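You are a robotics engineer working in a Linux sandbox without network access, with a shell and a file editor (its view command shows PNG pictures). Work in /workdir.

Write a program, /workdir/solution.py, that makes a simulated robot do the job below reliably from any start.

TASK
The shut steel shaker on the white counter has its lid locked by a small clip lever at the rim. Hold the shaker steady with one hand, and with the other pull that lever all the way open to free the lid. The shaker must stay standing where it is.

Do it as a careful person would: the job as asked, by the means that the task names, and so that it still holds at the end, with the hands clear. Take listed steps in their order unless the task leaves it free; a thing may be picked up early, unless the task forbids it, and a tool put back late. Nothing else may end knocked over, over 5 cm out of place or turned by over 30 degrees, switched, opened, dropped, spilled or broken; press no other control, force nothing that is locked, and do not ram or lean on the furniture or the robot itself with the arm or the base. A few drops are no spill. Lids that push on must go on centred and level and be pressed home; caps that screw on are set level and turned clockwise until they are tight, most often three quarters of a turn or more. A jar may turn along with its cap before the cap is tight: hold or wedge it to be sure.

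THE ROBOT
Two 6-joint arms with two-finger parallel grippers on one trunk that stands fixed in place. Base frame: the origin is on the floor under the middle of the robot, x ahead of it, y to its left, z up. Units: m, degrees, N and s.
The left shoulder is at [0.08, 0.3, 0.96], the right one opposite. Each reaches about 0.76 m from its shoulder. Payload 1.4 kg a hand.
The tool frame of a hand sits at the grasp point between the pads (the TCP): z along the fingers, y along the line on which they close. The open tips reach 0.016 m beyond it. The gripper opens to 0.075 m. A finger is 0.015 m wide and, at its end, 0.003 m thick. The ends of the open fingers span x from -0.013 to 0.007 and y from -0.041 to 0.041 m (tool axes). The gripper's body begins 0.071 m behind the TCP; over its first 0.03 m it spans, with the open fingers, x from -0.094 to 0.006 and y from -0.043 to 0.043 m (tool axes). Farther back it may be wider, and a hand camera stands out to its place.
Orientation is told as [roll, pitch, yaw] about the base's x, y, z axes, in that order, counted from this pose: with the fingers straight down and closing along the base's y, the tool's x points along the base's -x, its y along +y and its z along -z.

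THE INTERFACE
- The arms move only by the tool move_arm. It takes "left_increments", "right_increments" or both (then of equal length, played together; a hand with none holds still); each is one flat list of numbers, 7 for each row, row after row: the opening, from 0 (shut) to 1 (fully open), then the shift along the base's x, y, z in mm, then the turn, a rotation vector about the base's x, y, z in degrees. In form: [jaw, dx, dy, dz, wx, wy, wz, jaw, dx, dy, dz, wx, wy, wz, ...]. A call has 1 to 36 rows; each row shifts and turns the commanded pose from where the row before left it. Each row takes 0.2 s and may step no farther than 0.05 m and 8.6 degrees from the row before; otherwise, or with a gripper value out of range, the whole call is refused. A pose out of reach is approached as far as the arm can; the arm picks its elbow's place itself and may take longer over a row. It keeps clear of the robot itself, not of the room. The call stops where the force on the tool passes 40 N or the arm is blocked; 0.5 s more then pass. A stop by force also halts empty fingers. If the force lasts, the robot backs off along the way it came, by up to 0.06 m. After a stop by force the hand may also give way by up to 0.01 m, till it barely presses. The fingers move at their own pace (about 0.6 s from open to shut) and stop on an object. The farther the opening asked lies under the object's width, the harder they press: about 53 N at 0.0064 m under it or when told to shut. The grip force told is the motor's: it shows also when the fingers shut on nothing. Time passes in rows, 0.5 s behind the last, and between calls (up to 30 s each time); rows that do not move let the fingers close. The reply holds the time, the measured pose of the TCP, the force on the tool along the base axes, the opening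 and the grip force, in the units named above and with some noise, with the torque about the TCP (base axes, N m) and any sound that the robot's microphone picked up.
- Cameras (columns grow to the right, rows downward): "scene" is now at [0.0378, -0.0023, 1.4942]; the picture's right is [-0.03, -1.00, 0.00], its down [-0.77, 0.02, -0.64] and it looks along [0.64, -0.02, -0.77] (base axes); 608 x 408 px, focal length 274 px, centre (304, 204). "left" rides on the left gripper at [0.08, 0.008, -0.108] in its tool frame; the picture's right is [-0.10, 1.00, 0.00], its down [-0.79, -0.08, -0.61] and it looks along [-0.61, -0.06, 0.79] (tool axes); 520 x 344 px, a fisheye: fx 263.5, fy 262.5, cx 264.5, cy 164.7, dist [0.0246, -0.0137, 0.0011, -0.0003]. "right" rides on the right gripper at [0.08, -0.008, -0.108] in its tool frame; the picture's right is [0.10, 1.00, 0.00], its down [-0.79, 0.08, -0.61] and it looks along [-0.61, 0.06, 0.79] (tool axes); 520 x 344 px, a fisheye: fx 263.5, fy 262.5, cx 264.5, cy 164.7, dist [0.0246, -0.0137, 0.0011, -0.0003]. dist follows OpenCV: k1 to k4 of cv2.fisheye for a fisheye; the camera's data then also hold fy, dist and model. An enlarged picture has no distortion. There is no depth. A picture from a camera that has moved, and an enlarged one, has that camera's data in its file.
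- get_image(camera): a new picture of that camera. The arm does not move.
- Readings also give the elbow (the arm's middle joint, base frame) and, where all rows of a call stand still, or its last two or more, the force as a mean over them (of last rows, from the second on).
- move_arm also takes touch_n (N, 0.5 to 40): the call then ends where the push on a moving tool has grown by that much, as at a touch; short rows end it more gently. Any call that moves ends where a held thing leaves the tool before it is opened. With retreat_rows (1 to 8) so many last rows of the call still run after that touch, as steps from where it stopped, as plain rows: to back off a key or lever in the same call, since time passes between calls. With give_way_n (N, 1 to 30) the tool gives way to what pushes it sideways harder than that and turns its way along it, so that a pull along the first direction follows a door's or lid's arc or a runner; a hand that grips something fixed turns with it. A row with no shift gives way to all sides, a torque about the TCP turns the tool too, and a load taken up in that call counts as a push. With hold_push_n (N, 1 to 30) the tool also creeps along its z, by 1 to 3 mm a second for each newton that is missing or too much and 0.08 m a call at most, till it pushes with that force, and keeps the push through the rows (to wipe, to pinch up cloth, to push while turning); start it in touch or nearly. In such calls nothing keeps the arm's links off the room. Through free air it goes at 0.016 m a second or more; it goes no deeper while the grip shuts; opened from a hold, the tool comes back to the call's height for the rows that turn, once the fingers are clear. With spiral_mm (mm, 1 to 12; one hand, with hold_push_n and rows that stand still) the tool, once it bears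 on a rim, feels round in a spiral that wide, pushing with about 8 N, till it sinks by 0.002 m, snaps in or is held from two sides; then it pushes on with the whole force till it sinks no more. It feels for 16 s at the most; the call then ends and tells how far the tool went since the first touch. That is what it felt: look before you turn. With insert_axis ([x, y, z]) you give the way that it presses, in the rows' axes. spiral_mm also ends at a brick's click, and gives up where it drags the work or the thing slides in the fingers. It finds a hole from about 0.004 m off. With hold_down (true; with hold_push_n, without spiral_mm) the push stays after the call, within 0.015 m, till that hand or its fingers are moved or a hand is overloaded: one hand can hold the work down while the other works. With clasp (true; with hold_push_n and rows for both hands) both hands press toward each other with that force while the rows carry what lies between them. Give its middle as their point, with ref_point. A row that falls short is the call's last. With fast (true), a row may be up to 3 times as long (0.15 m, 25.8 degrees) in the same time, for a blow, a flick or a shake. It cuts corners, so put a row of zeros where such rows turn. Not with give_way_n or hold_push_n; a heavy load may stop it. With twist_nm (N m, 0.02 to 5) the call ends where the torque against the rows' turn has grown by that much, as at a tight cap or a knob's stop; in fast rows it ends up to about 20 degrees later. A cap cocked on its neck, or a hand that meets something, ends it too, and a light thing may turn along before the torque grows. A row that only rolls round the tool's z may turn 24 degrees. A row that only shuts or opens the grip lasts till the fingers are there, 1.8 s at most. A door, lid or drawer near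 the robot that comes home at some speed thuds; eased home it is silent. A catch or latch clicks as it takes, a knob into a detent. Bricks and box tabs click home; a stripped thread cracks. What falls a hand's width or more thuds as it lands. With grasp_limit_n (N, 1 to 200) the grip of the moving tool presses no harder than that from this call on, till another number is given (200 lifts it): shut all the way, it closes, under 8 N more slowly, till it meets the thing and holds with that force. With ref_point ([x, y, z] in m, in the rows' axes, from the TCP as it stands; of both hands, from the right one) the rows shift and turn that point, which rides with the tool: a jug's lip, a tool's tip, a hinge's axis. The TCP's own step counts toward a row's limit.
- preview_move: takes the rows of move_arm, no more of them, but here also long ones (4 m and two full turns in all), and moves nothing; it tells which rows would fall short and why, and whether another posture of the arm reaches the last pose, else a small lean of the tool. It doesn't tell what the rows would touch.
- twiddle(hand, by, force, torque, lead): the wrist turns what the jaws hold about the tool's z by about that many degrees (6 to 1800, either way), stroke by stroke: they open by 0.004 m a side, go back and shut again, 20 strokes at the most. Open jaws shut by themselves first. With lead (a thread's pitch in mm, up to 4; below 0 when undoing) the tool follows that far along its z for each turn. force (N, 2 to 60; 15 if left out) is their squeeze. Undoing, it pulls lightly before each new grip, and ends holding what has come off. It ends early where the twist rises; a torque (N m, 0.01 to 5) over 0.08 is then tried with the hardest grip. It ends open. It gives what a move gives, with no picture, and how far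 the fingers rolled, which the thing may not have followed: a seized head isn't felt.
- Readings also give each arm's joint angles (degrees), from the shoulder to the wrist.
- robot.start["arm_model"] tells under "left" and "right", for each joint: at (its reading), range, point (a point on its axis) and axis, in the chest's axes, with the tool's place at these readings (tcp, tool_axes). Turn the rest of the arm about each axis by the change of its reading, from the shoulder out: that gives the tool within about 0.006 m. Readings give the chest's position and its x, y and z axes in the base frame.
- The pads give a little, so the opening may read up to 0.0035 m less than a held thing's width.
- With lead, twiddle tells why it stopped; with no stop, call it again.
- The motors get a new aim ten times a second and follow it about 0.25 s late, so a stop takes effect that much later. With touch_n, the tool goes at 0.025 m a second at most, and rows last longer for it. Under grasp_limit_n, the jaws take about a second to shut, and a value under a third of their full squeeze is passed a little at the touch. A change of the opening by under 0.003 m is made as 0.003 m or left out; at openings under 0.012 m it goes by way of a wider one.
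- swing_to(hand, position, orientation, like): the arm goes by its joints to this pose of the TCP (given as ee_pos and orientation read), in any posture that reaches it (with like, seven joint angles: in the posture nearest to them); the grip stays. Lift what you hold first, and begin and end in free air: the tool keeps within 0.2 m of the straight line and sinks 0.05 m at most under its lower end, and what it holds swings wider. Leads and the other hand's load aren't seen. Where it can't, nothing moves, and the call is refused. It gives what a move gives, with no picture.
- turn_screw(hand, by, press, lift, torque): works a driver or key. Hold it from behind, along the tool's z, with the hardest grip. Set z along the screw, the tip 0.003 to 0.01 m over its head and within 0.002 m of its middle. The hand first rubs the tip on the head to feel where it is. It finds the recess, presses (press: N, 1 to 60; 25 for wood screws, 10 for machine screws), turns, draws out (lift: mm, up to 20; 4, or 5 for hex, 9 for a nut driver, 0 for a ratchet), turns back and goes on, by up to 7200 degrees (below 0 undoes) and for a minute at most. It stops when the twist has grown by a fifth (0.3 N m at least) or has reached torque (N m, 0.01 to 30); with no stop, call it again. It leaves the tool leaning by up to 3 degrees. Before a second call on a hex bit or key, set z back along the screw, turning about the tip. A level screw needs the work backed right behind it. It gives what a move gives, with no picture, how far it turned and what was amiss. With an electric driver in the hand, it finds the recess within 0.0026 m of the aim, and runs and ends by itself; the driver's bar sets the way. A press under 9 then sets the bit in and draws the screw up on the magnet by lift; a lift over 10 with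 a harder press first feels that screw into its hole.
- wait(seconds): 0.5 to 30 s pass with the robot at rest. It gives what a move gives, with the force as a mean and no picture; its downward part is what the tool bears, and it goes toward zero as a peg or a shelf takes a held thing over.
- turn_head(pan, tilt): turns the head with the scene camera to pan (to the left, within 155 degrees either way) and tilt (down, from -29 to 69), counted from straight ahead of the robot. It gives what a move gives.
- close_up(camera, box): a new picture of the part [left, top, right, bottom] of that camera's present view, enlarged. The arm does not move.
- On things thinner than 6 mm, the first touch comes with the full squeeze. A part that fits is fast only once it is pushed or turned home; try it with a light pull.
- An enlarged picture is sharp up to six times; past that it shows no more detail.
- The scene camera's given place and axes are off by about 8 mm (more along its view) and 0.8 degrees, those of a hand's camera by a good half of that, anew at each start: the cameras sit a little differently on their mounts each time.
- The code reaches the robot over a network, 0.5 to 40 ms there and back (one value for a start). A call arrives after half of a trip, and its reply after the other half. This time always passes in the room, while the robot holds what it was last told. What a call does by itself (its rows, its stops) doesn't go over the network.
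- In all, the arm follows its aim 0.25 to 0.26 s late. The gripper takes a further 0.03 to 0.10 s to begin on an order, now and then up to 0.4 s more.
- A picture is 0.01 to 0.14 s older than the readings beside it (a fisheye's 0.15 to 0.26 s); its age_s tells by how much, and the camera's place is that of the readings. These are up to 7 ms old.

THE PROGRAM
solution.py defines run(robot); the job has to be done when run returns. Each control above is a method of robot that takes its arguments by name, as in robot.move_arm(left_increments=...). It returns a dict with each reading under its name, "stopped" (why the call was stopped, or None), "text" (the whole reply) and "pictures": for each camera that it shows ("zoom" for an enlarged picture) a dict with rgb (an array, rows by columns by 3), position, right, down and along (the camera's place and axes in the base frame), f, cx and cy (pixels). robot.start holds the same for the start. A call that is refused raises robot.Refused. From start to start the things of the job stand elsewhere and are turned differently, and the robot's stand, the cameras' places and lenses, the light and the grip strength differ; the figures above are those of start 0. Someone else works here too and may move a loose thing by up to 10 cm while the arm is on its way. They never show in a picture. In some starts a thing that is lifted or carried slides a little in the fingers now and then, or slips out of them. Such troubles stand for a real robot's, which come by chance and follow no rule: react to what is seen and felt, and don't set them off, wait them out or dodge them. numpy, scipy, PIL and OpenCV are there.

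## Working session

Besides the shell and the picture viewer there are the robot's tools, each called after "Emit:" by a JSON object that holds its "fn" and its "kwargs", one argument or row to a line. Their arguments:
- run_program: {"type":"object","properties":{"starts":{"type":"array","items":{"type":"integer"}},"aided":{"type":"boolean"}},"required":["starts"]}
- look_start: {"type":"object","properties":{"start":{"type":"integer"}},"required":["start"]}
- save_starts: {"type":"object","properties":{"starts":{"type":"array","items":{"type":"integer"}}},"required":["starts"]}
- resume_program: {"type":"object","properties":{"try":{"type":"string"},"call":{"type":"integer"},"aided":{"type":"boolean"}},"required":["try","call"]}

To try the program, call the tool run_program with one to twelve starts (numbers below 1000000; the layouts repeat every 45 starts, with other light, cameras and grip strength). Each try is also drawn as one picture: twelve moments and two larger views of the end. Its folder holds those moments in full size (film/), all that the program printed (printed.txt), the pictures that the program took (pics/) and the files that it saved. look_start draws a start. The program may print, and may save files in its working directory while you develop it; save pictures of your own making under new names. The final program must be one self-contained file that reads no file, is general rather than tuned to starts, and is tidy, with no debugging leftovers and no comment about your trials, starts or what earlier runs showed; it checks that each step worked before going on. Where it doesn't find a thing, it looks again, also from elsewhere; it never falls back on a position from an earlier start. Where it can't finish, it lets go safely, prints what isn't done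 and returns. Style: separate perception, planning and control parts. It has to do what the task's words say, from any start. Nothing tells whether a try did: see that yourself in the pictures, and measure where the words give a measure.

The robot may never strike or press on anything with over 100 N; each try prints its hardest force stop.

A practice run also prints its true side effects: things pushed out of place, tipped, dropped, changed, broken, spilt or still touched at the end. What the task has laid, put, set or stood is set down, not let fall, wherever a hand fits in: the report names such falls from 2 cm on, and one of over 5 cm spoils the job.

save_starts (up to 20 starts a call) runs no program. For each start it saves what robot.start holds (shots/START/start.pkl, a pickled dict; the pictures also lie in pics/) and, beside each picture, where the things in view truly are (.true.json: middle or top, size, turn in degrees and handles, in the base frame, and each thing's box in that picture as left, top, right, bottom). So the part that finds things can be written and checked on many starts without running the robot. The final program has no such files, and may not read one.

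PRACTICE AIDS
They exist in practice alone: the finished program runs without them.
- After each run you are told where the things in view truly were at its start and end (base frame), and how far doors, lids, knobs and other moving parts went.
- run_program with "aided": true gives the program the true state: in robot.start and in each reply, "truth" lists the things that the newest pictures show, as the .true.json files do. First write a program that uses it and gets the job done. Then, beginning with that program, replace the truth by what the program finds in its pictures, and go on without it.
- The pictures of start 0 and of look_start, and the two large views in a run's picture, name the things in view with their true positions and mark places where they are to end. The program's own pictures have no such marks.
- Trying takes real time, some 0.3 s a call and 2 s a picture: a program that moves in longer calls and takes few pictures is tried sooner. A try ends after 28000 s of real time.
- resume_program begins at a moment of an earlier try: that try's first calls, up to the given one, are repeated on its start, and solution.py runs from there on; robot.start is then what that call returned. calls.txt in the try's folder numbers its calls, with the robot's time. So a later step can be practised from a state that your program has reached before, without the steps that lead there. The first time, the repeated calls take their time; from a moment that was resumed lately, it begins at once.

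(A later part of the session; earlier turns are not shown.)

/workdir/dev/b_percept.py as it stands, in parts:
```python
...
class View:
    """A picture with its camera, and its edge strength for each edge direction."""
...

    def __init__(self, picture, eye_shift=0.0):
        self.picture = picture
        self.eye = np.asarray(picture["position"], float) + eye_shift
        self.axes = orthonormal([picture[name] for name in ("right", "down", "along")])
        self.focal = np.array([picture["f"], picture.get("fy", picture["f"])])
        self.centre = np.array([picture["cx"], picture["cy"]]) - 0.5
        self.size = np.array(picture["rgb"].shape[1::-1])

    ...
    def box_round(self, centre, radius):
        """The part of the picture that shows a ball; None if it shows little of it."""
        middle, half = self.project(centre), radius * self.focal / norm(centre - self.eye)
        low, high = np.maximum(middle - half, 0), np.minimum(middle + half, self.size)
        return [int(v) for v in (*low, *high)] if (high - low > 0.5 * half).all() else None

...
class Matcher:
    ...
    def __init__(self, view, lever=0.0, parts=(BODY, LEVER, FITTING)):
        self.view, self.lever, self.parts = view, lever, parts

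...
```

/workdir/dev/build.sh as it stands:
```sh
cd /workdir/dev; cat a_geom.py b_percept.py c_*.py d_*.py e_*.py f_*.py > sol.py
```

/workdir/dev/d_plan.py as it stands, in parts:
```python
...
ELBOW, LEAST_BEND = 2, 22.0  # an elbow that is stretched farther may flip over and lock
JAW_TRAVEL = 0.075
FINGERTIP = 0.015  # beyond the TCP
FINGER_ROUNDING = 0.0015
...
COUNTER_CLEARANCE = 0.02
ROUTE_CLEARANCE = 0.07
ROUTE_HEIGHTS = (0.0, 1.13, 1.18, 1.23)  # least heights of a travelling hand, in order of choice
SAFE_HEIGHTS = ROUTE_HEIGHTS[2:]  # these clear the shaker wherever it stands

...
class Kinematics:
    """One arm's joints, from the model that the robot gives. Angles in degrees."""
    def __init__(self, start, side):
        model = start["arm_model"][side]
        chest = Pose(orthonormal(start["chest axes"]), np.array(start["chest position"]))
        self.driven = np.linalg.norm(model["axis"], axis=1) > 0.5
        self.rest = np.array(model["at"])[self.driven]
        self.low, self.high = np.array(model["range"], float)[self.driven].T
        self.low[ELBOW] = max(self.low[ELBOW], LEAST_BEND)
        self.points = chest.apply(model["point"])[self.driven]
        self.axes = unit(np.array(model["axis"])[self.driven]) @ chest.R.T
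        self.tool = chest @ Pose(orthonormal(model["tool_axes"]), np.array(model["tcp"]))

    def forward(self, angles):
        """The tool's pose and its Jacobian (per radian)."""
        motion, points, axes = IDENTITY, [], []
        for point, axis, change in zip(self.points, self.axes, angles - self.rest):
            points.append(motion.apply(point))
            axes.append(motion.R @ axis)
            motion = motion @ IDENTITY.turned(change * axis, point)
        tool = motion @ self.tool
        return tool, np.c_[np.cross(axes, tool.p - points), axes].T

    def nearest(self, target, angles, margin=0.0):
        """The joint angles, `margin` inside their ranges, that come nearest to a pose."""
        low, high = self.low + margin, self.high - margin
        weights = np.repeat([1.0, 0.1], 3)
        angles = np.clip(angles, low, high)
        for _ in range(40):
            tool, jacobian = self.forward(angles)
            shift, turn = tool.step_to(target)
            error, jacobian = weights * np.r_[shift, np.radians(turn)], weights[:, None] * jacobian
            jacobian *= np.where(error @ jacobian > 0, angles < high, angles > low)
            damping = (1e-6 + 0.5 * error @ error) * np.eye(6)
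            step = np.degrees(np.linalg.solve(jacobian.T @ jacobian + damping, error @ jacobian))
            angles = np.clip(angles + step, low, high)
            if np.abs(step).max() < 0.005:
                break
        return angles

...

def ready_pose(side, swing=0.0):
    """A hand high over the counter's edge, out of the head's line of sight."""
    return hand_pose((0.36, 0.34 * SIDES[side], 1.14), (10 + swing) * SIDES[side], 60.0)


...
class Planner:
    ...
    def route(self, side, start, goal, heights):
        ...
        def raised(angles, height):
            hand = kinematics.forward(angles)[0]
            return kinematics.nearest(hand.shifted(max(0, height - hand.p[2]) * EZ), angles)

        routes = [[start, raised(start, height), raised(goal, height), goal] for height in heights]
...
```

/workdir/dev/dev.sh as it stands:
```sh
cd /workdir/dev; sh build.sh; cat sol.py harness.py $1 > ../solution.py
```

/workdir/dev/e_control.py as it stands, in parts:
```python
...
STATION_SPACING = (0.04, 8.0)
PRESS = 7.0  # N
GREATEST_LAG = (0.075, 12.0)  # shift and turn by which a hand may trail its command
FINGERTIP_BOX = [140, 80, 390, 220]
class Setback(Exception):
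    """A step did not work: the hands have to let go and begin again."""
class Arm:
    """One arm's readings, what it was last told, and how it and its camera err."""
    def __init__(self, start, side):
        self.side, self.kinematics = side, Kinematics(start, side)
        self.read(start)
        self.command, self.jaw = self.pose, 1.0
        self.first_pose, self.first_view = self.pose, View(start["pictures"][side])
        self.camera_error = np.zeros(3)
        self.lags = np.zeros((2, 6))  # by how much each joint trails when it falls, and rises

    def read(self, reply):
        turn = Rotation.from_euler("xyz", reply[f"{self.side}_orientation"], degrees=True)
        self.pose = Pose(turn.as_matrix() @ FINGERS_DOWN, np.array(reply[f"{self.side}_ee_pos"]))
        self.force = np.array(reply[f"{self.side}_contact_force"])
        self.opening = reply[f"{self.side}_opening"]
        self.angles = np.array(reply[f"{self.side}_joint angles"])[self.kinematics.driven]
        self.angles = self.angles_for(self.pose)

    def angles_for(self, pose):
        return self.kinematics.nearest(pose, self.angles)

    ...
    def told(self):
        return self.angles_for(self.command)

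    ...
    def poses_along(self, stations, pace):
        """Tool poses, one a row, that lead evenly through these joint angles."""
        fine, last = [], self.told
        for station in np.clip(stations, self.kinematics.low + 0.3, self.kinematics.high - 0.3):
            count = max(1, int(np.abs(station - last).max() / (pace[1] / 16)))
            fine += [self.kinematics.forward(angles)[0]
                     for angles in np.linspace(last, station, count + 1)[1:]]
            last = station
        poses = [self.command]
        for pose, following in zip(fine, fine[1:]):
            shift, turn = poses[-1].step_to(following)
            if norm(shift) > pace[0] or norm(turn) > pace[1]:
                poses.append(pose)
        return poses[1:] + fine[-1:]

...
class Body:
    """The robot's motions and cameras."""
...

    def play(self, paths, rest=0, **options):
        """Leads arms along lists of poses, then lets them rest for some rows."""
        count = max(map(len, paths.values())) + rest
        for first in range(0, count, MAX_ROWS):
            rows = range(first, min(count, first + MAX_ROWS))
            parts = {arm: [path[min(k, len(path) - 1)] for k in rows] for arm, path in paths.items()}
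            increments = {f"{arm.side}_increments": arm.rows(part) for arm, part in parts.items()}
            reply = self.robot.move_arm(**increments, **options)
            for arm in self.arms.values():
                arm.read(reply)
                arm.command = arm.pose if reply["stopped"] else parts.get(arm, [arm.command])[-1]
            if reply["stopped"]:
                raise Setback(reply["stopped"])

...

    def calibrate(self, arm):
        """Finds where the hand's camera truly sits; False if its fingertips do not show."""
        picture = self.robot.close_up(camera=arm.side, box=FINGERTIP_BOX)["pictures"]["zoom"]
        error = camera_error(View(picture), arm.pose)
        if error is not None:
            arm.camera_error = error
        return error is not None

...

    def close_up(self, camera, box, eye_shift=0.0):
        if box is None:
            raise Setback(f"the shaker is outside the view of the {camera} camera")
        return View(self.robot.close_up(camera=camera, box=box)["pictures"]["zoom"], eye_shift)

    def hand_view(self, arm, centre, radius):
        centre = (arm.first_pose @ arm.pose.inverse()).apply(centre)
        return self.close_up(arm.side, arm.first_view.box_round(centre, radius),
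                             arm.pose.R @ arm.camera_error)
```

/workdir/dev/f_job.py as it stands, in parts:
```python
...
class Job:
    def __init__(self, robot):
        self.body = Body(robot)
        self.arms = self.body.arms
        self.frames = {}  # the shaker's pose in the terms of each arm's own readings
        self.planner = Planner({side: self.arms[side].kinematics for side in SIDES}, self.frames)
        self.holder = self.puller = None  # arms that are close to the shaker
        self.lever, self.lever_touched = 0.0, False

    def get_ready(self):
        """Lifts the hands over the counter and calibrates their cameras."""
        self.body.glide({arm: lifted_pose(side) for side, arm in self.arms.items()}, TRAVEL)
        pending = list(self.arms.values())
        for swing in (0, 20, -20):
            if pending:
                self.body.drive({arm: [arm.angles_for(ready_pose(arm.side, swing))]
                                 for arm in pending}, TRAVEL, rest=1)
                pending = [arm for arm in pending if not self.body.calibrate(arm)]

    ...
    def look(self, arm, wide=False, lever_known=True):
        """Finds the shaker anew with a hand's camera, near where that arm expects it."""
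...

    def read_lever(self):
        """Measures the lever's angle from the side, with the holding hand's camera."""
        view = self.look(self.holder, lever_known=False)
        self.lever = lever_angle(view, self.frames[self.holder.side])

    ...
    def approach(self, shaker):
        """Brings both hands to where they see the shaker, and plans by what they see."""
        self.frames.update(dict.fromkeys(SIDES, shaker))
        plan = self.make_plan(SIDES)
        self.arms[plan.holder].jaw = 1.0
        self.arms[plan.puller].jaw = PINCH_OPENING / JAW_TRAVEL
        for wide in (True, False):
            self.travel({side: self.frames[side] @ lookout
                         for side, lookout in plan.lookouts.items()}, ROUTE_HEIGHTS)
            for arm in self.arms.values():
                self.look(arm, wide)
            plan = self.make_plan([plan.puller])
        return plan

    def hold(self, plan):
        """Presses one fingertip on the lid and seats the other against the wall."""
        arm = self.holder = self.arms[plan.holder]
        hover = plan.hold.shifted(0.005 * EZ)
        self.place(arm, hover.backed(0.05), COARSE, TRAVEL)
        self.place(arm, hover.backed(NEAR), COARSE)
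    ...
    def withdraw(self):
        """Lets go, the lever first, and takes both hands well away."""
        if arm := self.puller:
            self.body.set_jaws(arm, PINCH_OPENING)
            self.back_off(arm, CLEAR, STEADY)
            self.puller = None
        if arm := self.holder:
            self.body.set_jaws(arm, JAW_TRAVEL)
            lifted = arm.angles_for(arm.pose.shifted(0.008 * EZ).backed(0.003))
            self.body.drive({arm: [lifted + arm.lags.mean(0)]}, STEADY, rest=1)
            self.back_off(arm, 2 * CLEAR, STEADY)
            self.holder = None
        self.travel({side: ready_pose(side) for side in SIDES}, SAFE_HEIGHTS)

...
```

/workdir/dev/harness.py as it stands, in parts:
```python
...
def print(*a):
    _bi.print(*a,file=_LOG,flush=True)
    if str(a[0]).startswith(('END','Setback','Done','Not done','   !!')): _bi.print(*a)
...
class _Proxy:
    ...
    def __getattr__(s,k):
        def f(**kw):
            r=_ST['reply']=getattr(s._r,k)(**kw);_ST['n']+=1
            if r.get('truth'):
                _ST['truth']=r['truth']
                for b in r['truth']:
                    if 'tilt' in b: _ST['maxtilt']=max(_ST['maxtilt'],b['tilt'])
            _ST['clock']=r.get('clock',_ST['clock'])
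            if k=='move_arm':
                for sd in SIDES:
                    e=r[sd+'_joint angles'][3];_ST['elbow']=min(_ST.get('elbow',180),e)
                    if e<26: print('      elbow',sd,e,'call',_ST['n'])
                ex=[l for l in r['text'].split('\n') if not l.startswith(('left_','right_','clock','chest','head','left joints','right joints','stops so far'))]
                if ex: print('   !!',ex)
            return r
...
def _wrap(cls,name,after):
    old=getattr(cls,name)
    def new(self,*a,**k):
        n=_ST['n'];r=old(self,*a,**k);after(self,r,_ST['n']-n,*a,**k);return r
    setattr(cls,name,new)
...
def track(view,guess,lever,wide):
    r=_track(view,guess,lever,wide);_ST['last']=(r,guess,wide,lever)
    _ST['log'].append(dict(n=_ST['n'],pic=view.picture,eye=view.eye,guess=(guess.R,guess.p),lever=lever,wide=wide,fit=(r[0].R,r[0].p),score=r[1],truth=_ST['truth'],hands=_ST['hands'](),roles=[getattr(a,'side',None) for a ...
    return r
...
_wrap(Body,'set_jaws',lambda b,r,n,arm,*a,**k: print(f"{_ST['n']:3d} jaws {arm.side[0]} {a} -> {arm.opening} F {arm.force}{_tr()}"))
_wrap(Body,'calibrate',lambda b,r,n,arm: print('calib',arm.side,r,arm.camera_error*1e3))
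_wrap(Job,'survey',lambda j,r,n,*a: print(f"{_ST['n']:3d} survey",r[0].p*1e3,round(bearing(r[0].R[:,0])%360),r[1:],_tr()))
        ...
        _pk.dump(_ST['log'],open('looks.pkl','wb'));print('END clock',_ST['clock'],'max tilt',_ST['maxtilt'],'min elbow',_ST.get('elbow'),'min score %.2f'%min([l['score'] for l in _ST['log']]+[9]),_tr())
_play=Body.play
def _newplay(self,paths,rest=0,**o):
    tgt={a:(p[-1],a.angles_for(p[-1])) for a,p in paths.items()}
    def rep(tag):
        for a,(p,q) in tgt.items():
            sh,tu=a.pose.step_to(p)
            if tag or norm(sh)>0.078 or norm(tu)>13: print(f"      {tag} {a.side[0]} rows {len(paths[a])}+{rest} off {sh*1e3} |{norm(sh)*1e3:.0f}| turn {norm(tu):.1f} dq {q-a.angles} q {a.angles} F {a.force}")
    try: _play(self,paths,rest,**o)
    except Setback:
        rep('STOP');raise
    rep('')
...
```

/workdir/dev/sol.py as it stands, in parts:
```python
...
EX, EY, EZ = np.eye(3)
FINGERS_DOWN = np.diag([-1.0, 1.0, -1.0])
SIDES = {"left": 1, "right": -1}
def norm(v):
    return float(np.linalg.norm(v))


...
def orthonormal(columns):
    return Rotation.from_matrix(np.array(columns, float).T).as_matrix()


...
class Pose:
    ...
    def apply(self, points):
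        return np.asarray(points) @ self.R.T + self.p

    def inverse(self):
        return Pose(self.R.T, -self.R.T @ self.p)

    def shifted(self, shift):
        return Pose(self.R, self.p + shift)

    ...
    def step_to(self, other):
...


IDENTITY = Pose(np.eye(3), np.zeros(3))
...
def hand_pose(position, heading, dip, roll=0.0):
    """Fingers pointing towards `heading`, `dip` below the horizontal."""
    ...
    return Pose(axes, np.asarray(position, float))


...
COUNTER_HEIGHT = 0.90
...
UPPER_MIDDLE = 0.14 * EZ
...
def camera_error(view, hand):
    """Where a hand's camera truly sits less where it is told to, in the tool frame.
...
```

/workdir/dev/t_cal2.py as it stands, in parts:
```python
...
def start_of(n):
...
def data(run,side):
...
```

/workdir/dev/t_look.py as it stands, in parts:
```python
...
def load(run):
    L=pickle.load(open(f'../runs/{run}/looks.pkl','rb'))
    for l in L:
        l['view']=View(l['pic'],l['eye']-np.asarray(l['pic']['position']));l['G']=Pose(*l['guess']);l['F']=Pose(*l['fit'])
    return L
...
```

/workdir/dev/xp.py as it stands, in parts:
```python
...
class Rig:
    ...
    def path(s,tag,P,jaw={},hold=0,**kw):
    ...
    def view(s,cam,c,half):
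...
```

```bash
cd /workdir/dev; python - <<'E'
import re
def sub(f,a,b,n=1):
    s=open(f).read();assert s.count(a)>=1,(f,a);assert n==0 or s.count(a)==n,(f,a,s.count(a));open(f,'w').write(s.replace(a,b))
# perception: camera correction as a pose
sub('b_percept.py','''    def __init__(self, picture, eye_shift=0.0):
        self.picture = picture
        self.eye = np.asarray(picture["position"], float) + eye_shift
        self.axes = orthonormal([picture[name] for name in ("right", "down", "along")])
''','''    def __init__(self, picture, correction=IDENTITY):
        self.picture = picture
        self.eye = correction.apply(picture["position"])
        self.axes = correction.R @ orthonormal([picture[k] for k in ("right", "down", "along")])
''')
# kinematics
sub('d_plan.py','''JAW_TRAVEL = 0.075
''','''OFFSET_SPREADS = np.radians([1.0, 0.5, 0.7, 3.0, 1.5, 2.5])  # of the joints' true zeros
SIGHT_SPREADS = np.array([0.003, 0.012, 0.012])  # of a seen height (m) and lean (radians)
JAW_TRAVEL = 0.075
''')
sub('d_plan.py','''        self.low, self.high = np.array(model["range"], float)[self.driven].T
        self.low[ELBOW] = max(self.low[ELBOW], LEAST_BEND)
''','''        self.range = np.array(model["range"], float)[self.driven].T
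        self.range[0, ELBOW] = max(self.range[0, ELBOW], LEAST_BEND)
        self.low, self.high = self.range
        self.offsets = np.zeros(6)  # true angles less read ones
''')
sub('d_plan.py','zip(self.points, self.axes, angles - self.rest):','zip(self.points, self.axes, angles + self.offsets - self.rest):')
sub('d_plan.py','''    def nearest(self, target, angles, margin=0.0):''','''    def calibrate(self, angles, seen):
        """Finds the offsets at which a shaker, `seen` from the tool, stands on the counter."""
        spread = np.diag(OFFSET_SPREADS ** 2)
        for _ in range(3):
            tool, jacobian = self.forward(angles)
            shaker = tool @ seen
            middle = shaker.apply(UPPER_MIDDLE)
            rise = jacobian[2] + np.cross(jacobian[3:].T, middle - tool.p)[:, 2]
            slope = np.vstack([rise, jacobian[3:5]])
            error = np.r_[(UPPER_MIDDLE - middle)[2] + COUNTER_HEIGHT,
                          np.cross(shaker.R[:, 2], EZ)[:2]] + slope @ np.radians(self.offsets)
            weights = np.linalg.solve(slope @ spread @ slope.T + np.diag(SIGHT_SPREADS ** 2), error)
            self.offsets = np.degrees(spread @ slope.T @ weights)
        self.low = self.range[0] - np.minimum(self.offsets, 0)
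        self.high = self.range[1] - np.maximum(self.offsets, 0)

    def nearest(self, target, angles, margin=0.0):''')
sub('d_plan.py','''            return kinematics.nearest(hand.shifted(max(0, height - hand.p[2]) * EZ), angles)
''','''            if hand.p[2] >= height:
                return angles
            return kinematics.nearest(hand.shifted((height - hand.p[2]) * EZ), angles, ROUTE_MARGIN)
''')
sub('d_plan.py','''ROUTE_CLEARANCE = 0.07
''','''ROUTE_CLEARANCE = 0.07
ROUTE_MARGIN = 12.0  # degrees that every joint keeps from its ends on the way
''')
sub('d_plan.py','''def ready_pose(side, swing=0.0):
    """A hand high over the counter's edge, out of the head's line of sight."""
    return hand_pose((0.36, 0.34 * SIDES[side], 1.14), (10 + swing) * SIDES[side], 60.0)
''','''def ready_pose(side, swing):
    """A hand high over the counter's edge, whose camera sees its fingertips against the counter."""
    return hand_pose((0.36, 0.34 * SIDES[side], 1.14), (10 + swing) * SIDES[side], 60.0)


def parked_pose(side):
    """A hand well clear of the shaker and out of the head's line of sight."""
    return hand_pose((0.32, 0.36 * SIDES[side], 1.18), 10 * SIDES[side], 35.0)
''')
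# control
sub('e_control.py','''        self.side, self.kinematics = side, Kinematics(start, side)
        self.read(start)
        self.command, self.jaw = self.pose, 1.0
        self.first_pose, self.first_view = self.pose, View(start["pictures"][side])
''','''        self.side = side
        self.nominal = Kinematics(start, side)  # the arm as it is read and commanded
        self.kinematics = Kinematics(start, side)  # the arm as it truly is, once calibrated
        self.read(start)
        self.command, self.jaw = self.reading, 1.0
        self.first_pose, self.first_view = self.reading, View(start["pictures"][side])
''')
sub('e_control.py','''        self.pose = Pose(turn.as_matrix() @ FINGERS_DOWN, np.array(reply[f"{self.side}_ee_pos"]))
        self.force = np.array(reply[f"{self.side}_contact_force"])
        self.opening = reply[f"{self.side}_opening"]
        self.angles = np.array(reply[f"{self.side}_joint angles"])[self.kinematics.driven]
        self.angles = self.angles_for(self.pose)

''','''        self.reading = Pose(turn.as_matrix() @ FINGERS_DOWN, np.array(reply[f"{self.side}_ee_pos"]))
        self.opening = reply[f"{self.side}_opening"]
        angles = np.array(reply[f"{self.side}_joint angles"])[self.nominal.driven]
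        self.angles = self.nominal.nearest(self.reading, angles)

    @property
    def pose(self):
        return self.kinematics.forward(self.angles)[0]

''')
sub('e_control.py','return self.angles_for(self.command)','return self.nominal.nearest(self.command, self.angles)')
sub('e_control.py','''        """Tool poses, one a row, that lead evenly through these joint angles."""''','''        """Commands, one a row, that lead evenly through these joint angles."""''')
sub('e_control.py','np.clip(stations, self.kinematics.low + 0.3, self.kinematics.high - 0.3)','np.clip(stations, self.nominal.low + 1, self.nominal.high - 1)')
sub('e_control.py','fine += [self.kinematics.forward(angles)[0]','fine += [self.nominal.forward(angles)[0]')
sub('e_control.py','''            for arm in self.arms.values():
                arm.read(reply)
                arm.command = arm.pose if reply["stopped"] else parts.get(arm, [arm.command])[-1]
            if reply["stopped"]:
                raise Setback(reply["stopped"])

    def drive(self, routes, pace, rest=0):
        """Leads arms through lists of joint angles."""
        self.play({arm: arm.poses_along(route, pace) for arm, route in routes.items()}, rest)
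''','''            self.read(reply)
            if reply["stopped"] or "out of reach" in reply["text"]:
                for arm in self.arms.values() if reply["stopped"] else parts:
                    arm.command = arm.reading
                raise Setback(reply["stopped"] or "a pose was out of reach")
            for arm, part in parts.items():
                arm.command = part[-1]

    def come_to_rest(self):
        """Waits till the soft arms stand still, so that pictures agree with the readings."""
        for _ in range(8):
            before = {arm: arm.reading.p for arm in self.arms.values()}
            self.read(self.robot.wait(seconds=0.5))
            if all(norm(arm.reading.p - place) < STILL for arm, place in before.items()):
                break

    def drive(self, routes, pace, rest=0):
        """Leads arms through lists of joint angles, till they stand still."""
        self.play({arm: arm.poses_along(route, pace) for arm, route in routes.items()}, rest)
        self.come_to_rest()
''')
sub('e_control.py','''    def play(self, paths''','''    def read(self, reply):
        for arm in self.arms.values():
            arm.read(reply)

    def play(self, paths''')
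sub('e_control.py','''PRESS = 7.0  # N
''','''STILL = 0.0006  # how far a hand at rest may creep in half a second
PRESS = 7.0  # N
''')
sub('e_control.py','camera_error(View(picture), arm.pose)','camera_error(View(picture), arm.reading)')
sub('e_control.py','def close_up(self, camera, box, eye_shift=0.0):','def close_up(self, camera, box, correction=IDENTITY):')
sub('e_control.py','["zoom"], eye_shift)','["zoom"], correction)')
sub('e_control.py','''        return self.close_up(arm.side, arm.first_view.box_round(centre, radius),
                             arm.pose.R @ arm.camera_error)
''','''        correction = arm.pose.shifted(arm.pose.R @ arm.camera_error) @ arm.reading.inverse()
        return self.close_up(arm.side, arm.first_view.box_round(centre, radius), correction)
''')
sub('e_control.py','def calibrate(self, arm):','def calibrate_camera(self, arm):')
sub('f_job.py','self.body.calibrate(arm)','self.body.calibrate_camera(arm)')
sub('f_job.py','''            for arm in self.arms.values():
                self.look(arm, wide)
''','''            for arm in self.arms.values():
                self.look(arm, wide)
                self.calibrate_joints(arm)
''')
sub('f_job.py','''    def read_lever(self):''','''    def calibrate_joints(self, arm):
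        """Corrects an arm's model by its last sight of the freely standing shaker."""
        seen = arm.pose.inverse() @ self.frames[arm.side]
        arm.kinematics.calibrate(arm.angles, seen)
        self.frames[arm.side] = arm.pose @ seen

    def read_lever(self):''')
sub('f_job.py','{side: ready_pose(side) for side in SIDES}','{side: parked_pose(side) for side in SIDES}')
sub('f_job.py',"the shaker's pose in the terms of each arm's own readings","the shaker's pose as each arm finds it")
# harness
sub('harness.py',"_wrap(Body,'calibrate',","_wrap(Job,'calibrate_joints',lambda j,r,n,arm: print('    offsets',arm.side,arm.kinematics.offsets,'frame',j.frames[arm.side].p*1e3))\n_wrap(Body,'come_to_rest',lambda b,r,n: print('      rest',n) if n>2 else None)\n_wrap(Body,'calibrate_camera',")
sub('harness.py',"tgt={a:(p[-1],a.angles_for(p[-1])) for a,p in paths.items()}","tgt={a:(p[-1],a.nominal.nearest(p[-1],a.angles)) for a,p in paths.items()}")
sub('harness.py',"sh,tu=a.pose.step_to(p)","sh,tu=a.reading.step_to(p)")
sub('harness.py',"_play=Body.play","_rd=Arm.read\ndef _newread(self,r): _rd(self,r);self.force=np.array(r[self.side+'_contact_force'])\nArm.read=_newread\n_play=Body.play")
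sub('harness.py',"eye=view.eye,","eye=view.eye,axes=view.axes,")
sub('harness.py',"if k=='move_arm':","if k=='wait' and r['stopped']: print('   !! wait stopped',r['stopped'])\n            if k=='move_arm':")
sub('t_look.py',"l['view']=View(l['pic'],l['eye']-np.asarray(l['pic']['position']));","l['view']=View(l['pic']);l['view'].eye=l['eye'];l['view'].axes=l.get('axes',l['view'].axes);")
E
sh dev.sh; python -c "
import sys;sys.path.insert(0,'.')
from t_cal2 import *
K=Kinematics(start_of(8),'left');print(K.nearest(parked_pose('left'),K.rest))
K2,D=data('040_start8','left');K.calibrate(D[0][1],D[0][2]);print(K.offsets,K.low,K.high,(K.forward(D[0][1])[0]@D[0][2]).p)"
```

```text
[-15.1 -27.1  91.8  60.4  85.9  -2.9]
[0.  0.4 0.6 8.5 0.7 0.3] [-148.  -88.   22.  -88.    2. -118.] [173.  117.6 174.4  79.5 177.3 117.7] [ 0.6 -0.1  0.9]
```

Emit:
{"fn": "run_program", "kwargs": {
  "starts": [8,59,50],
  "aided": true
}}

```text
start 8: the program ran to its end; ended at 188 s after 132 calls; force stops 0; side effects: none; picture: runs/042_start8/film.png
truly, at the start (base frame, m): front steel shaker middle [0.674, -0.095, 0.982], turned 172.0 degrees; front steel shaker clip middle [0.646, -0.04, 1.05], turned to 0.0 degrees (shut 0.0, open 50.0)
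truly, at the end (base frame, m): front steel shaker middle [0.682, -0.091, 0.982], turned 172.0 degrees; front steel shaker clip middle [0.645, -0.02, 1.039], turned to 50.0 degrees (shut 0.0, open 50.0)
truly, parts that move: front steel shaker clip turns from 0 (shut) to 50 (open) degrees: 0 at the start, 0 to 50 on the way, 50 at the end; front steel shaker lid turns from 0 (shut) to 105 (open) degrees: -0 at the start, -0 to -0 on the way, -0 at the end
Done: the lever is open, the shaker stands and the hands are clear.
END clock 186.2 max tilt 0 min elbow 46.9 min score 0.22  T:d=[8 4 0] yaw+0 tilt0 lev=50.0

start 59: the program ran to its end; ended at 136 s after 94 calls; force stops 0; side effects: none; picture: runs/042_start59/film.png
truly, at the start (base frame, m): front steel shaker middle [0.48, -0.145, 0.982], turned -100.0 degrees; front steel shaker clip middle [0.424, -0.171, 1.05], turned to 0.0 degrees (shut 0.0, open 50.0); front steel shaker lid middle [0.474, -0.144, 1.058], turned to -0.0 degrees (shut 0.0, open 105.0)
truly, at the end (base frame, m): front steel shaker middle [0.48, -0.151, 0.982], turned -102.0 degrees; front steel shaker clip middle [0.407, -0.182, 1.039], turned to 50.0 degrees (shut 0.0, open 50.0); front steel shaker lid middle [0.474, -0.149, 1.058], turned to -0.0 degrees (shut 0.0, open 105.0)
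truly, parts that move: front steel shaker clip turns from 0 (shut) to 50 (open) degrees: 0 at the start, 0 to 50 on the way, 50 at the end; front steel shaker lid turns from 0 (shut) to 105 (open) degrees: -0 at the start, -0 to -0 on the way, -0 at the end
Done: the lever is open, the shaker stands and the hands are clear.
END clock 134.4 max tilt 1 min elbow 69.8 min score 0.25  T:d=[ 0 -6  0] yaw-2 tilt0 lev=50.0

start 50: the program ran to its end; ended at 136 s after 94 calls; force stops 0; side effects: none; picture: runs/042_start50/film.png
truly, at the start (base frame, m): front steel shaker middle [0.472, -0.12, 0.982], turned 178.0 degrees; front steel shaker clip middle [0.439, -0.068, 1.05], turned to 0.0 degrees (shut 0.0, open 50.0); front steel shaker lid middle [0.472, -0.114, 1.058], turned to -0.0 degrees (shut 0.0, open 105.0)
truly, at the end (base frame, m): front steel shaker middle [0.476, -0.116, 0.982], turned 180.0 degrees; front steel shaker clip middle [0.43, -0.051, 1.039], turned to 50.0 degrees (shut 0.0, open 50.0); front steel shaker lid middle [0.476, -0.11, 1.058], turned to -0.0 degrees (shut 0.0, open 105.0)
truly, parts that move: front steel shaker clip turns from 0 (shut) to 50 (open) degrees: 0 at the start, 0 to 50 on the way, 50 at the end; front steel shaker lid turns from 0 (shut) to 105 (open) degrees: -0 at the start, -0 to -0 on the way, -0 at the end
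Done: the lever is open, the shaker stands and the hands are clear.
END clock 135.0 max tilt 0 min elbow 69.3 min score 0.24  T:d=[4 4 0] yaw+2 tilt0 lev=50.0
```

```bash
cd /workdir; cut -c1-200 runs/042_start8/log.txt; cut -c1-200 runs/042_start59/log.txt
```

```text
calib left True [-0.8  1.7 -5.8]
calib right True [ 4.   0.4 -6. ]
  7 survey [674.6 -96.3 900. ] 121 (0.5,)  T:d=[0 0 0] yaw+0 tilt0 lev=0.0
plan: puller left hold at 85 from 85 dip 25
 10 look lW 0.25 mv [ 1.8 17.2 54.1] [-6.9  7.  -0.2] | tip [169.5 -19.6 151.2] dip 17 yaw -0.8 roll -6.9 o 0.035 | T:d=[0 0 0] yaw+0 tilt0 lev=0.0
    offsets left [0.  0.4 0.7 8.4 0.7 0.2] frame [646.7 -98.3 900.8]
 11 look rW 0.25 mv [  4.8 -11.8  -6.7] [ 0.4  2.2 -0.2] | wallgap 112.2 lidgap 68.9 r_u 132 dip 25 F [-0.2 -1.4  2.2] | T:d=[0 0 0] yaw+0 tilt0 lev=0.0
    offsets right [ 0.  -0.1 -0.2 -0.  -0.4  2.2] frame [683.5 -84.3 899.2]
plan: puller left hold at 85 from 85 dip 25
 14 look l  0.28 mv [ 1.1 -1.1  1.9] [ 0.1 -0.2 -0. ] | tip [168.6  -1.8 169.4] dip 10 yaw -0.1 roll -0.3 o 0.035 | T:d=[0 0 0] yaw+0 tilt0 lev=0.0
    offsets left [ 0.   0.5  0.8  8.3  0.4 -0. ] frame [645.2 -97.2 901.4]
 15 look r  0.30 mv [-0.4  0.5  0.8] [-0.1  0.1  0.1] | wallgap 102.0 lidgap 56.2 r_u 121 dip 25 F [-1.3 -0.6 -0.8] | T:d=[0 0 0] yaw+0 tilt0 lev=0.0
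    offsets right [ 0.  -0.1 -0.2  0.1 -0.4  2.3] frame [683.  -85.  899.2]
plan: puller left hold at 85 from 85 dip 25
 18 look r  0.27 mv [0.2 0.5 0.6] [ 0.3 -0.1 -0.1] | wallgap 47.0 lidgap 33.9 r_u 66 dip 25 F [-4.5 -1.3 -1.8] | T:d=[0 0 0] yaw+0 tilt0 lev=0.0
 21 look r  0.27 mv [ 0.3 -0.   0.3] [-0.2 -0.   0.1] | wallgap 18.9 lidgap 20.9 r_u 38 dip 25 F [-5.  -2.6 -0.4] | T:d=[0 0 0] yaw+0 tilt0 lev=0.0
 24 look r  0.27 mv [0.5 0.4 0.2] [0.  0.1 0.1] | wallgap 3.2 lidgap 5.2 r_u 22 dip 25 F [-6.  -0.9 -1.3] | T:d=[0 0 0] yaw+0 tilt0 lev=0.0
 27 look r  0.25 mv [ 0.1  0.1 -3.1] [0.4 0.  0.2] | wallgap 3.1 lidgap -0.6 r_u 21 dip 26 F [-4.5 -2.4  6.6] | T:d=[0 1 0] yaw+0 tilt0 lev=0.0
 28 narrow 0.0725 F [-3.8 -2.1  5.6] grasp 3.3
 33 look l  0.24 mv [-1.1 -1.3 -0.9] [ 0.2 -0.4  0.4] | tip [118.6   0.9 170. ] dip 10 yaw -0.3 roll -0.1 o 0.035 | T:d=[1 1 0] yaw+0 tilt0 lev=0.0
 36 look l  0.25 mv [-0.5  0.2  0.6] [ 0.1 -0.1  0.3] | tip [ 94.6   0.4 168. ] dip 10 yaw -0.1 roll 0.3 o 0.035 | T:d=[1 1 0] yaw+0 tilt0 lev=0.0
 39 look l  0.28 mv [0.8 0.5 0.4] [-0.2  0.2 -0.4] | tip [ 74.8   0.6 162.9] dip 10 yaw 0.2 roll 0.2 o 0.035 | T:d=[2 1 0] yaw+0 tilt0 lev=0.0
 48 look l  0.27 mv [ 1.  -1.2  2.6] [-0.3  0.1 -0.1] | tip [ 58.6   0.5 156.9] dip 10 yaw 0.2 roll -0.2 o 0.035 | T:d=[2 1 0] yaw+0 tilt0 lev=0.0
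 53 look l  0.28 mv [ 0.1 -0.9 -1.9] [ 0.2 -0.1  0.2] | tip [ 59.8   1.9 163.8] dip 10 yaw -0.2 roll 0.3 o 0.035 | T:d=[2 1 0] yaw+0 tilt0 lev=0.0
 54 jaws l (0.0, 200) -> 0.0155 F [-5.6  2.   0.3] T:d=[2 2 0] yaw+1 tilt0 lev=0.0
 55 narrow 0.069 F [-0.6 -1.5  6.6] grasp 3.2
 58 look l? 0.27 mv [ 0.7 -1.   1.8] [ 0.1 -0.1  0.5] | tip [ 65.1  -0.2 163.1] dip 0 yaw -0.1 roll 0.2 o 0.0155 | T:d=[3 2 0] yaw+1 tilt0 lev=8.3
 59 narrow 0.0655 F [-4.3 -1.8  6. ] grasp 2.6
 62 look l? 0.25 mv [ 1.  -1.3 -1.1] [ 0.2 -0.1  0.3] | tip [ 71.   -0.  160.6] dip -10 yaw -0.0 roll 0.1 o 0.0155 | T:d=[4 3 0] yaw+1 tilt0 lev=17.9
 63 jaws l (0.035,) -> 0.0355 F [ 1.5 -0.3  0.6] T:d=[4 3 0] yaw+1 tilt0 lev=17.9
 66 look r? 0.25 mv [ 0.6 -4.  -0. ] [-0.1  0.1  0.5] | wallgap 3.4 lidgap -1.0 r_u 26 dip 25 F [-3.9 -1.2  5.1] | T:d=[4 3 0] yaw+1 tilt0 lev=17.9
    lever read 18.0
 67 look l  0.28 mv [ 0.6 -2.5  1.3] [-0.   0.1  0.3] | tip [102.4   3.4 158. ] dip -10 yaw -0.7 roll 0.4 o 0.0355 | T:d=[4 3 0] yaw+1 tilt0 lev=17.9
 70 look l  0.26 mv [-3.5  4.2 -3.7] [-0.3 -0.7 -1. ] | tip [ 99.3  -3.4 166.4] dip 19 yaw 1.1 roll -0.1 o 0.0355 | T:d=[4 3 0] yaw+1 tilt0 lev=18.0
 75 look l  0.26 mv [-1.6 -0.7  3.1] [ 0.  -0.   0.3] | tip [ 79.    3.  150.1] dip 20 yaw -1.0 roll -0.2 o 0.0355 | T:d=[4 3 0] yaw+1 tilt0 lev=18.0
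 80 look l  0.27 mv [-1.1 -0.8  0.2] [-0.2  0.2 -0.3] | tip [ 62.3   1.2 151.1] dip 20 yaw 0.2 roll -0.1 o 0.0355 | T:d=[4 3 0] yaw+1 tilt0 lev=18.0
 81 jaws l (0.0, 35) -> 0.0158 F [-1.8  2.5  0.4] T:d=[4 3 0] yaw+1 tilt0 lev=18.0
 82 narrow 0.063 F [-3.  -1.9  4.9] grasp 3.0
 85 look l? 0.27 mv [ 3.6 -0.8 -0.2] [0.  0.4 0.1] | tip [ 66.3  -0.1 146.6] dip 11 yaw 0.3 roll 0.1 o 0.0158 | T:d=[5 3 0] yaw+1 tilt0 lev=27.2
 86 narrow 0.0595 F [-1.5 -0.7  5.6] grasp 3.1
 89 look l? 0.27 mv [ 1.7 -2.   0.5] [-0.   0.2 -0. ] | tip [ 69.4   0.  144.6] dip 0 yaw 0.6 roll -0.2 o 0.0158 | T:d=[5 3 0] yaw+1 tilt0 lev=37.8
 90 narrow 0.0558 F [-2.   0.   5.8] grasp 3.0
 93 look l? 0.22 mv [-0.1 -2.1 -0.7] [ 0.6 -0.5  0.7] | tip [ 73.6  -0.2 140.5] dip -10 yaw 0.4 roll -0.1 o 0.0158 | T:d=[6 4 0] yaw+1 tilt0 lev=47.9
 94 jaws l (0.035,) -> 0.0348 F [-1.3 -1.2  1.5] T:d=[6 4 0] yaw+1 tilt0 lev=48.0
 97 look r? 0.27 mv [-0.6 -2.5  0.2] [ 0.  -0.1 -0.1] | wallgap 3.0 lidgap -0.9 r_u 30 dip 25 F [-1.2 -0.9  5. ] | T:d=[6 4 0] yaw+1 tilt0 lev=48.0
    lever read 48.0
 98 look l  0.25 mv [ 0.5 -0.5  1.4] [-0.1  0.5 -0.3] | tip [107.3  -1.4 139.8] dip -12 yaw 0.7 roll 0.6 o 0.0348 | T:d=[6 4 0] yaw+1 tilt0 lev=48.0
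103 look l  0.26 mv [-4.1  4.6 -5. ] [-0.5 -1.1 -0.7] | tip [112.9  -3.  151.1] dip 19 yaw 0.5 roll -0.5 o 0.0348 | T:d=[6 4 0] yaw+1 tilt0 lev=48.0
106 look l  0.27 mv [0.1 0.3 1.4] [-0.1  0.3 -0.2] | tip [ 90.2  -1.2 141.7] dip 20 yaw 0.4 roll 0.2 o 0.0348 | T:d=[6 4 0] yaw+1 tilt0 lev=48.0
109 look l  0.24 mv [-0.2  0.2  0.6] [-0.1  0.  -0.2] | tip [ 75.1   0.3 135. ] dip 20 yaw 0.2 roll 0.2 o 0.0348 | T:d=[6 4 0] yaw+1 tilt0 lev=48.1
110 jaws l (0.0, 35) -> 0.0158 F [-3.9  3.   1.4] T:d=[6 4 0] yaw+1 tilt0 lev=48.0
111 narrow 0.0532 F [-1.1  0.   5.7] grasp 3.0
114 look l? 0.27 mv [ 1.3 -2.4 -0.3] [ 0.1  0.5 -0. ] | tip [ 74.1  -0.1 136.5] dip 12 yaw 0.2 roll 0.3 o 0.0158 | T:d=[7 4 0] yaw+0 tilt0 lev=50.0
115 jaws l (0.035,) -> 0.0348 F [-0.4  0.4  1.2] T:d=[7 4 0] yaw+0 tilt0 lev=50.0
120 look r? 0.27 mv [-0.7 -0.8 -0. ] [ 0.1  0.  -0.8] | wallgap 3.3 lidgap -0.3 r_u 32 dip 25 F [-0.5 -1.1  5.1] | T:d=[7 4 0] yaw+0 tilt0 lev=50.0
    lever read 49.5
121 jaws l (0.035,) -> 0.0348 F [ 5.1 -1.6  0.4] T:d=[7 4 0] yaw+0 tilt0 lev=50.0
124 jaws r (0.075,) -> 0.075 F [ 0.3 -0.8  5.7] T:d=[8 4 0] yaw+0 tilt0 lev=50.0
132 survey [681.9 -92.4 900. ] 120 (50.0,)  T:d=[8 4 0] yaw+0 tilt0 lev=50.0
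Done: the lever is open, the shaker stands and the hands are clear.
END clock 186.2 max tilt 0 min elbow 46.9 min score 0.22  T:d=[8 4 0] yaw+0 tilt0 lev=50.0
calib left True [ 5.4  1.1 -1.3]
calib right True [0.4 3.6 1.8]
  7 survey [ 470.7 -142.7  900. ] 207 (0.0,)  T:d=[0 0 0] yaw+0 tilt0 lev=0.0
plan: puller right hold at -85 from -85 dip 25
 10 look lW 0.26 mv [-0.8 11.1 26.1] [3.7 1.8 2.7] | wallgap 114.8 lidgap 39.6 r_u 129 dip 29 F [ 0.8 -0.7  1.7] | T:d=[0 0 0] yaw+0 tilt0 lev=0.0
    offsets left [ 0.   0.2  0.3  3.6  0.3 -0.3] frame [ 469.1 -146.8  900.5]
 11 look rW 0.26 mv [ 2.8 -4.1 43.3] [-0.1  5.8  0.6] | tip [162.2   3.  161.2] dip 20 yaw -0.9 roll 0.0 o 0.0349 | T:d=[0 0 0] yaw+0 tilt0 lev=0.0
    offsets right [ 0.   0.2  0.5  5.6  0.6 -2.5] frame [ 454.8 -143.9  900.9]
plan: puller right hold at -85 from -85 dip 25
 14 look l  0.30 mv [-0.3 -0.9  1.2] [ 0.2  0.1 -0.4] | wallgap 101.6 lidgap 51.0 r_u 119 dip 26 F [ 2.1 -0.9  0.2] | T:d=[0 0 0] yaw+0 tilt0 lev=0.0
    offsets left [ 0.   0.2  0.3  3.8  0.2 -0.3] frame [ 468.2 -145.7  900.6]
 15 look r  0.25 mv [ 0.   2.6 -0.7] [-0.  -0.3 -0.2] | tip [167.1  -2.9 186.1] dip 14 yaw 0.1 roll -0.2 o 0.0349 | T:d=[0 0 0] yaw+0 tilt0 lev=0.0
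    offsets right [ 0.   0.2  0.6  5.4  0.4 -2.5] frame [ 455.9 -145.5  901.2]
plan: puller right hold at -85 from -85 dip 25
 18 look l  0.28 mv [ 0.5 -0.1 -0.2] [-0.3 -0.3  0.5] | wallgap 48.9 lidgap 37.8 r_u 68 dip 25 F [-3.5  4.1 -1.7] | T:d=[0 0 0] yaw+0 tilt0 lev=0.0
 21 look l  0.29 mv [ 0.9 -0.7  1.4] [ 0.5  0.3 -0.3] | wallgap 16.5 lidgap 15.2 r_u 35 dip 26 F [-3.6  4.  -1.6] | T:d=[0 0 0] yaw+0 tilt0 lev=0.0
 24 look l  0.28 mv [ 0.5 -0.6  0.6] [ 0.3  0.1 -0.1] | wallgap 1.8 lidgap 6.8 r_u 21 dip 25 F [-3.3  2.6 -0.4] | T:d=[0 0 0] yaw+0 tilt0 lev=0.0
 27 look l  0.27 mv [ 0.5 -0.2 -3. ] [-0.2 -0.1 -0.1] | wallgap 1.9 lidgap -1.6 r_u 21 dip 25 F [-0.3  0.   7.6] | T:d=[0 0 0] yaw+0 tilt0 lev=0.0
 28 narrow 0.0727 F [-0.8  0.9  6.2] grasp 3.0
 31 look r  0.26 mv [ 0.1 -1.1 -0. ] [ 0.2  0.1 -0.1] | tip [118.7   1.1 175.2] dip 14 yaw -0.0 roll -0.2 o 0.0349 | T:d=[ 0 -1  0] yaw+0 tilt0 lev=0.0
 36 look r  0.26 mv [0.4 2.6 0.8] [-0.2 -0.1 -0.5] | tip [ 92.3  -1.1 170.3] dip 14 yaw 0.4 roll -0.1 o 0.0349 | T:d=[ 0 -1  0] yaw+0 tilt0 lev=0.0
 39 look r  0.26 mv [ 0.3 -1.5 -0.2] [-0.   0.1  0.1] | tip [ 77.1   1.  163. ] dip 14 yaw 0.1 roll 0.1 o 0.0349 | T:d=[ 0 -1  0] yaw+0 tilt0 lev=0.0
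 42 look r  0.26 mv [ 0.2 -0.2 -0.1] [-0.  -0.3 -0. ] | tip [ 59.7  -0.  160.2] dip 14 yaw 0.1 roll -0.1 o 0.0349 | T:d=[ 0 -1  0] yaw+0 tilt0 lev=0.0
 43 jaws r (0.0, 200) -> 0.0155 F [-1.4 -0.7  0.5] T:d=[ 0 -1  0] yaw-1 tilt0 lev=-0.0
 44 narrow 0.0691 F [-5.2  4.1  4.5] grasp 2.1
 47 look r? 0.26 mv [0.8 2.  0.5] [ 0.3 -0.4  0. ] | tip [ 64.8  -0.1 160.3] dip 4 yaw -0.6 roll 0.2 o 0.0155 | T:d=[ 0 -2  0] yaw-1 tilt0 lev=8.7
 48 narrow 0.0659 F [-1.5  2.2  4.9] grasp 3.2
 51 look r? 0.28 mv [ 0.3  0.8 -0.7] [ 0.  -1.  -0.4] | tip [ 71.2  -0.2 157.8] dip -7 yaw -0.5 roll 0.2 o 0.0155 | T:d=[ 0 -2  0] yaw-1 tilt0 lev=18.8
 52 jaws r (0.035,) -> 0.0346 F [ 0.  -0.8  1.5] T:d=[ 0 -2  0] yaw-1 tilt0 lev=18.8
 55 look l? 0.26 mv [ 0.5  2.4 -0.2] [-0.  -0.2 -1.2] | wallgap 1.6 lidgap -1.5 r_u 24 dip 25 F [-1.4  1.9  5.8] | T:d=[ 0 -2  0] yaw-1 tilt0 lev=18.8
    lever read 19.0
 56 look r  0.28 mv [-0.8  1.3  0.2] [-0.2  0.  -0.7] | tip [105.1  -1.4 158.8] dip -8 yaw 1.0 roll -0.0 o 0.0346 | T:d=[ 0 -2  0] yaw-1 tilt0 lev=18.8
 59 look r  0.30 mv [-1.5 -3.4 -1.6] [-0.2  0.8  0.6] | tip [ 95.    2.1 171.1] dip 36 yaw -0.5 roll 0.2 o 0.0346 | T:d=[ 0 -2  0] yaw-1 tilt0 lev=18.8
 62 look r  0.27 mv [0.6 0.  1.1] [-0.2  0.4 -0.1] | tip [ 78.5   1.1 157.2] dip 35 yaw -0.7 roll -0.6 o 0.0346 | T:d=[ 0 -2  0] yaw-1 tilt0 lev=18.9
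 65 look r  0.26 mv [-0.6 -0.2 -0.7] [ 0.2 -0.7 -0. ] | tip [ 65.3   0.6 147.2] dip 34 yaw 0.5 roll 0.4 o 0.0346 | T:d=[ 1 -2  0] yaw-1 tilt0 lev=18.9
 66 jaws r (0.0, 35) -> 0.0158 F [-1.1 -0.6 -0.1] T:d=[ 0 -2  0] yaw-2 tilt0 lev=18.9
 67 narrow 0.0634 F [-1.7  2.   5.6] grasp 3.1
 70 look r? 0.29 mv [2.  2.5 1.2] [-0.1  0.7 -0.9] | tip [ 67.5   0.9 143.8] dip 23 yaw 0.5 roll 0.0 o 0.0158 | T:d=[ 1 -3  0] yaw-2 tilt0 lev=31.1
 71 narrow 0.0598 F [-0.7  1.7  4.9] grasp 4.1
 74 look r? 0.27 mv [0.4 1.2 0.7] [ 0.2 -0.2  0.8] | tip [ 70.8  -0.1 140.6] dip 10 yaw -0.4 roll 0.1 o 0.0158 | T:d=[ 1 -4  0] yaw-2 tilt0 lev=43.4
 75 narrow 0.0565 F [-0.4  1.   4.8] grasp 3.7
 78 look r? 0.27 mv [3.4 1.7 0.3] [ 0.2  0.1 -0.8] | tip [ 72.    0.1 139.2] dip -2 yaw 0.2 roll 0.1 o 0.0158 | T:d=[-1 -6  1] yaw-2 tilt1 lev=50.0
 79 jaws r (0.035,) -> 0.0346 F [0.5 2.3 0.9] T:d=[ 0 -5  0] yaw-2 tilt0 lev=50.0
 82 look l? 0.28 mv [-0.   2.1 -0.1] [-0.2 -0.  -1. ] | wallgap 1.7 lidgap -2.1 r_u 29 dip 25 F [-1.7  1.8  5.8] | T:d=[ 0 -5  0] yaw-2 tilt0 lev=50.0
    lever read 50.0
 83 jaws r (0.035,) -> 0.0346 F [0.6 1.5 1.7] T:d=[ 0 -5  0] yaw-2 tilt0 lev=50.0
 86 jaws l (0.075,) -> 0.0749 F [-2.5  3.7  4.3] T:d=[ 0 -6  0] yaw-2 tilt0 lev=50.0
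 94 survey [ 471.6 -148.3  900. ] 205 (50.0,)  T:d=[ 0 -6  0] yaw-2 tilt0 lev=50.0
Done: the lever is open, the shaker stands and the hands are clear.
END clock 134.4 max tilt 1 min elbow 69.8 min score 0.25  T:d=[ 0 -6  0] yaw-2 tilt0 lev=50.0
```

```bash
cd /workdir/dev; cat t_plan.py; python - <<'E'
import json,glob
import numpy as np
R=[]
for f in glob.glob('/workdir/shots/*/pics/*scene*.true.json'):
    t=json.load(open(f));t=t if isinstance(t,list) else t.get('things',t)
    b=[x for x in t if 'yaw' in x][0];R.append((int(f.split('/')[3]),b['centre'][0],b['centre'][1],(b['yaw']-51)%360))
for r in sorted(R,key=lambda r:-r[1]): print(r,end='; ')
E
ls ../runs | sed 's/.*start//' | sort -n | uniq | tr '\n' ' '
```

```text
import pickle,time,sys
from sol import *
L=pickle.load(open('layouts.pkl','rb'))
def desc(h): 
    z=h.R[:,2];return f"from {wrap(bearing(z)+180):.0f} dip {-np.degrees(np.arcsin(z[2])):.0f}"
for n,(C,th) in enumerate(L):
    d=pickle.load(open(f'../shots/{n}/start.pkl','rb'));K={s:Kinematics(d,s) for s in SIDES}
    S=standing(C,th);t=time.time();pl=Planner(K,dict.fromkeys(SIDES,S));p=pl.plan(0,SIDES);t=time.time()-t
    if not p: print(n,'NONE');continue
    a=0;st=[]
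    while len(st)<6:
        s=pl.stroke(p.puller,a)
        if not s: st.append(None);break
        st.append(f'{desc(s.pinch)[-6:]}/{s.swing:.0f}');a=min(50,a+s.swing)
        if a>=50: break
    cam=p.hold.apply([.08,0,-.108])
    print(n,C[:2].round(2),round(th),'P',p.puller[0],'hold at',round(bearing(p.hold.backed(-.015).p)),desc(p.hold),'cam',round(bearing(cam)),'look',[(round(norm(v.p[:2]),2),desc(v)[-6:]) for v in p.lookouts.values()],st,'q',K[p.holder].nearest(S@p.hold,K[p.holder].rest).round(),'%.1fs'%t)
(17, 0.744, -0.007, 133.0); (42, 0.72, 0.015, 156.0); (37, 0.713, -0.116, 190.0); (13, 0.705, -0.078, 238.0); (8, 0.674, -0.095, 121.0); (7, 0.654, -0.144, 190.0); (29, 0.651, 0.098, 132.0); (16, 0.639, -0.034, 195.0); (25, 0.636, -0.124, 164.0); (2, 0.633, -0.005, 120.0); (4, 0.631, -0.039, 199.0); (26, 0.628, 0.078, 258.0); (27, 0.617, 0.057, 147.0); (9, 0.617, 0.114, 221.0); (41, 0.615, 0.042, 254.0); (34, 0.615, -0.015, 209.0); (43, 0.614, -0.045, 118.0); (6, 0.608, 0.025, 227.0); (12, 0.607, -0.021, 157.0); (23, 0.604, -0.01, 199.0); (15, 0.604, -0.039, 256.0); (30, 0.587, 0.026, 211.0); (38, 0.577, -0.004, 129.0); (22, 0.567, 0.011, 228.0); (20, 0.567, 0.025, 132.0); (21, 0.564, -0.025, 253.0); (0, 0.564, -0.084, 137.0); (18, 0.558, -0.133, 252.0); (39, 0.545, 0.107, 158.0); (40, 0.545, 0.074, 151.0); (3, 0.537, -0.25, 157.0); (28, 0.536, 0.196, 203.0); (19, 0.529, 0.091, 145.0); (31, 0.518, 0.004, 177.0); (32, 0.514, -0.111, 187.0); (24, 0.502, -0.175, 111.0); (11, 0.5, 0.205, 241.0); (35, 0.499, -0.293, 185.0); (44, 0.492, 0.034, 185.0); (1, 0.485, 0.101, 112.0); (33, 0.48, 0.015, 142.0); (14, 0.48, -0.145, 209.0); (5, 0.472, -0.12, 127.0); (36, 0.468, -0.077, 213.0); (10, 0.401, 0.144, 122.0); 0 1 2 3 4 6 7 8 9 10 11 13 15 17 18 21 23 24 25 26 28 29 31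 35 37 41 42 43 44 46 48 49 50 56 59 60 70 73 77 
```

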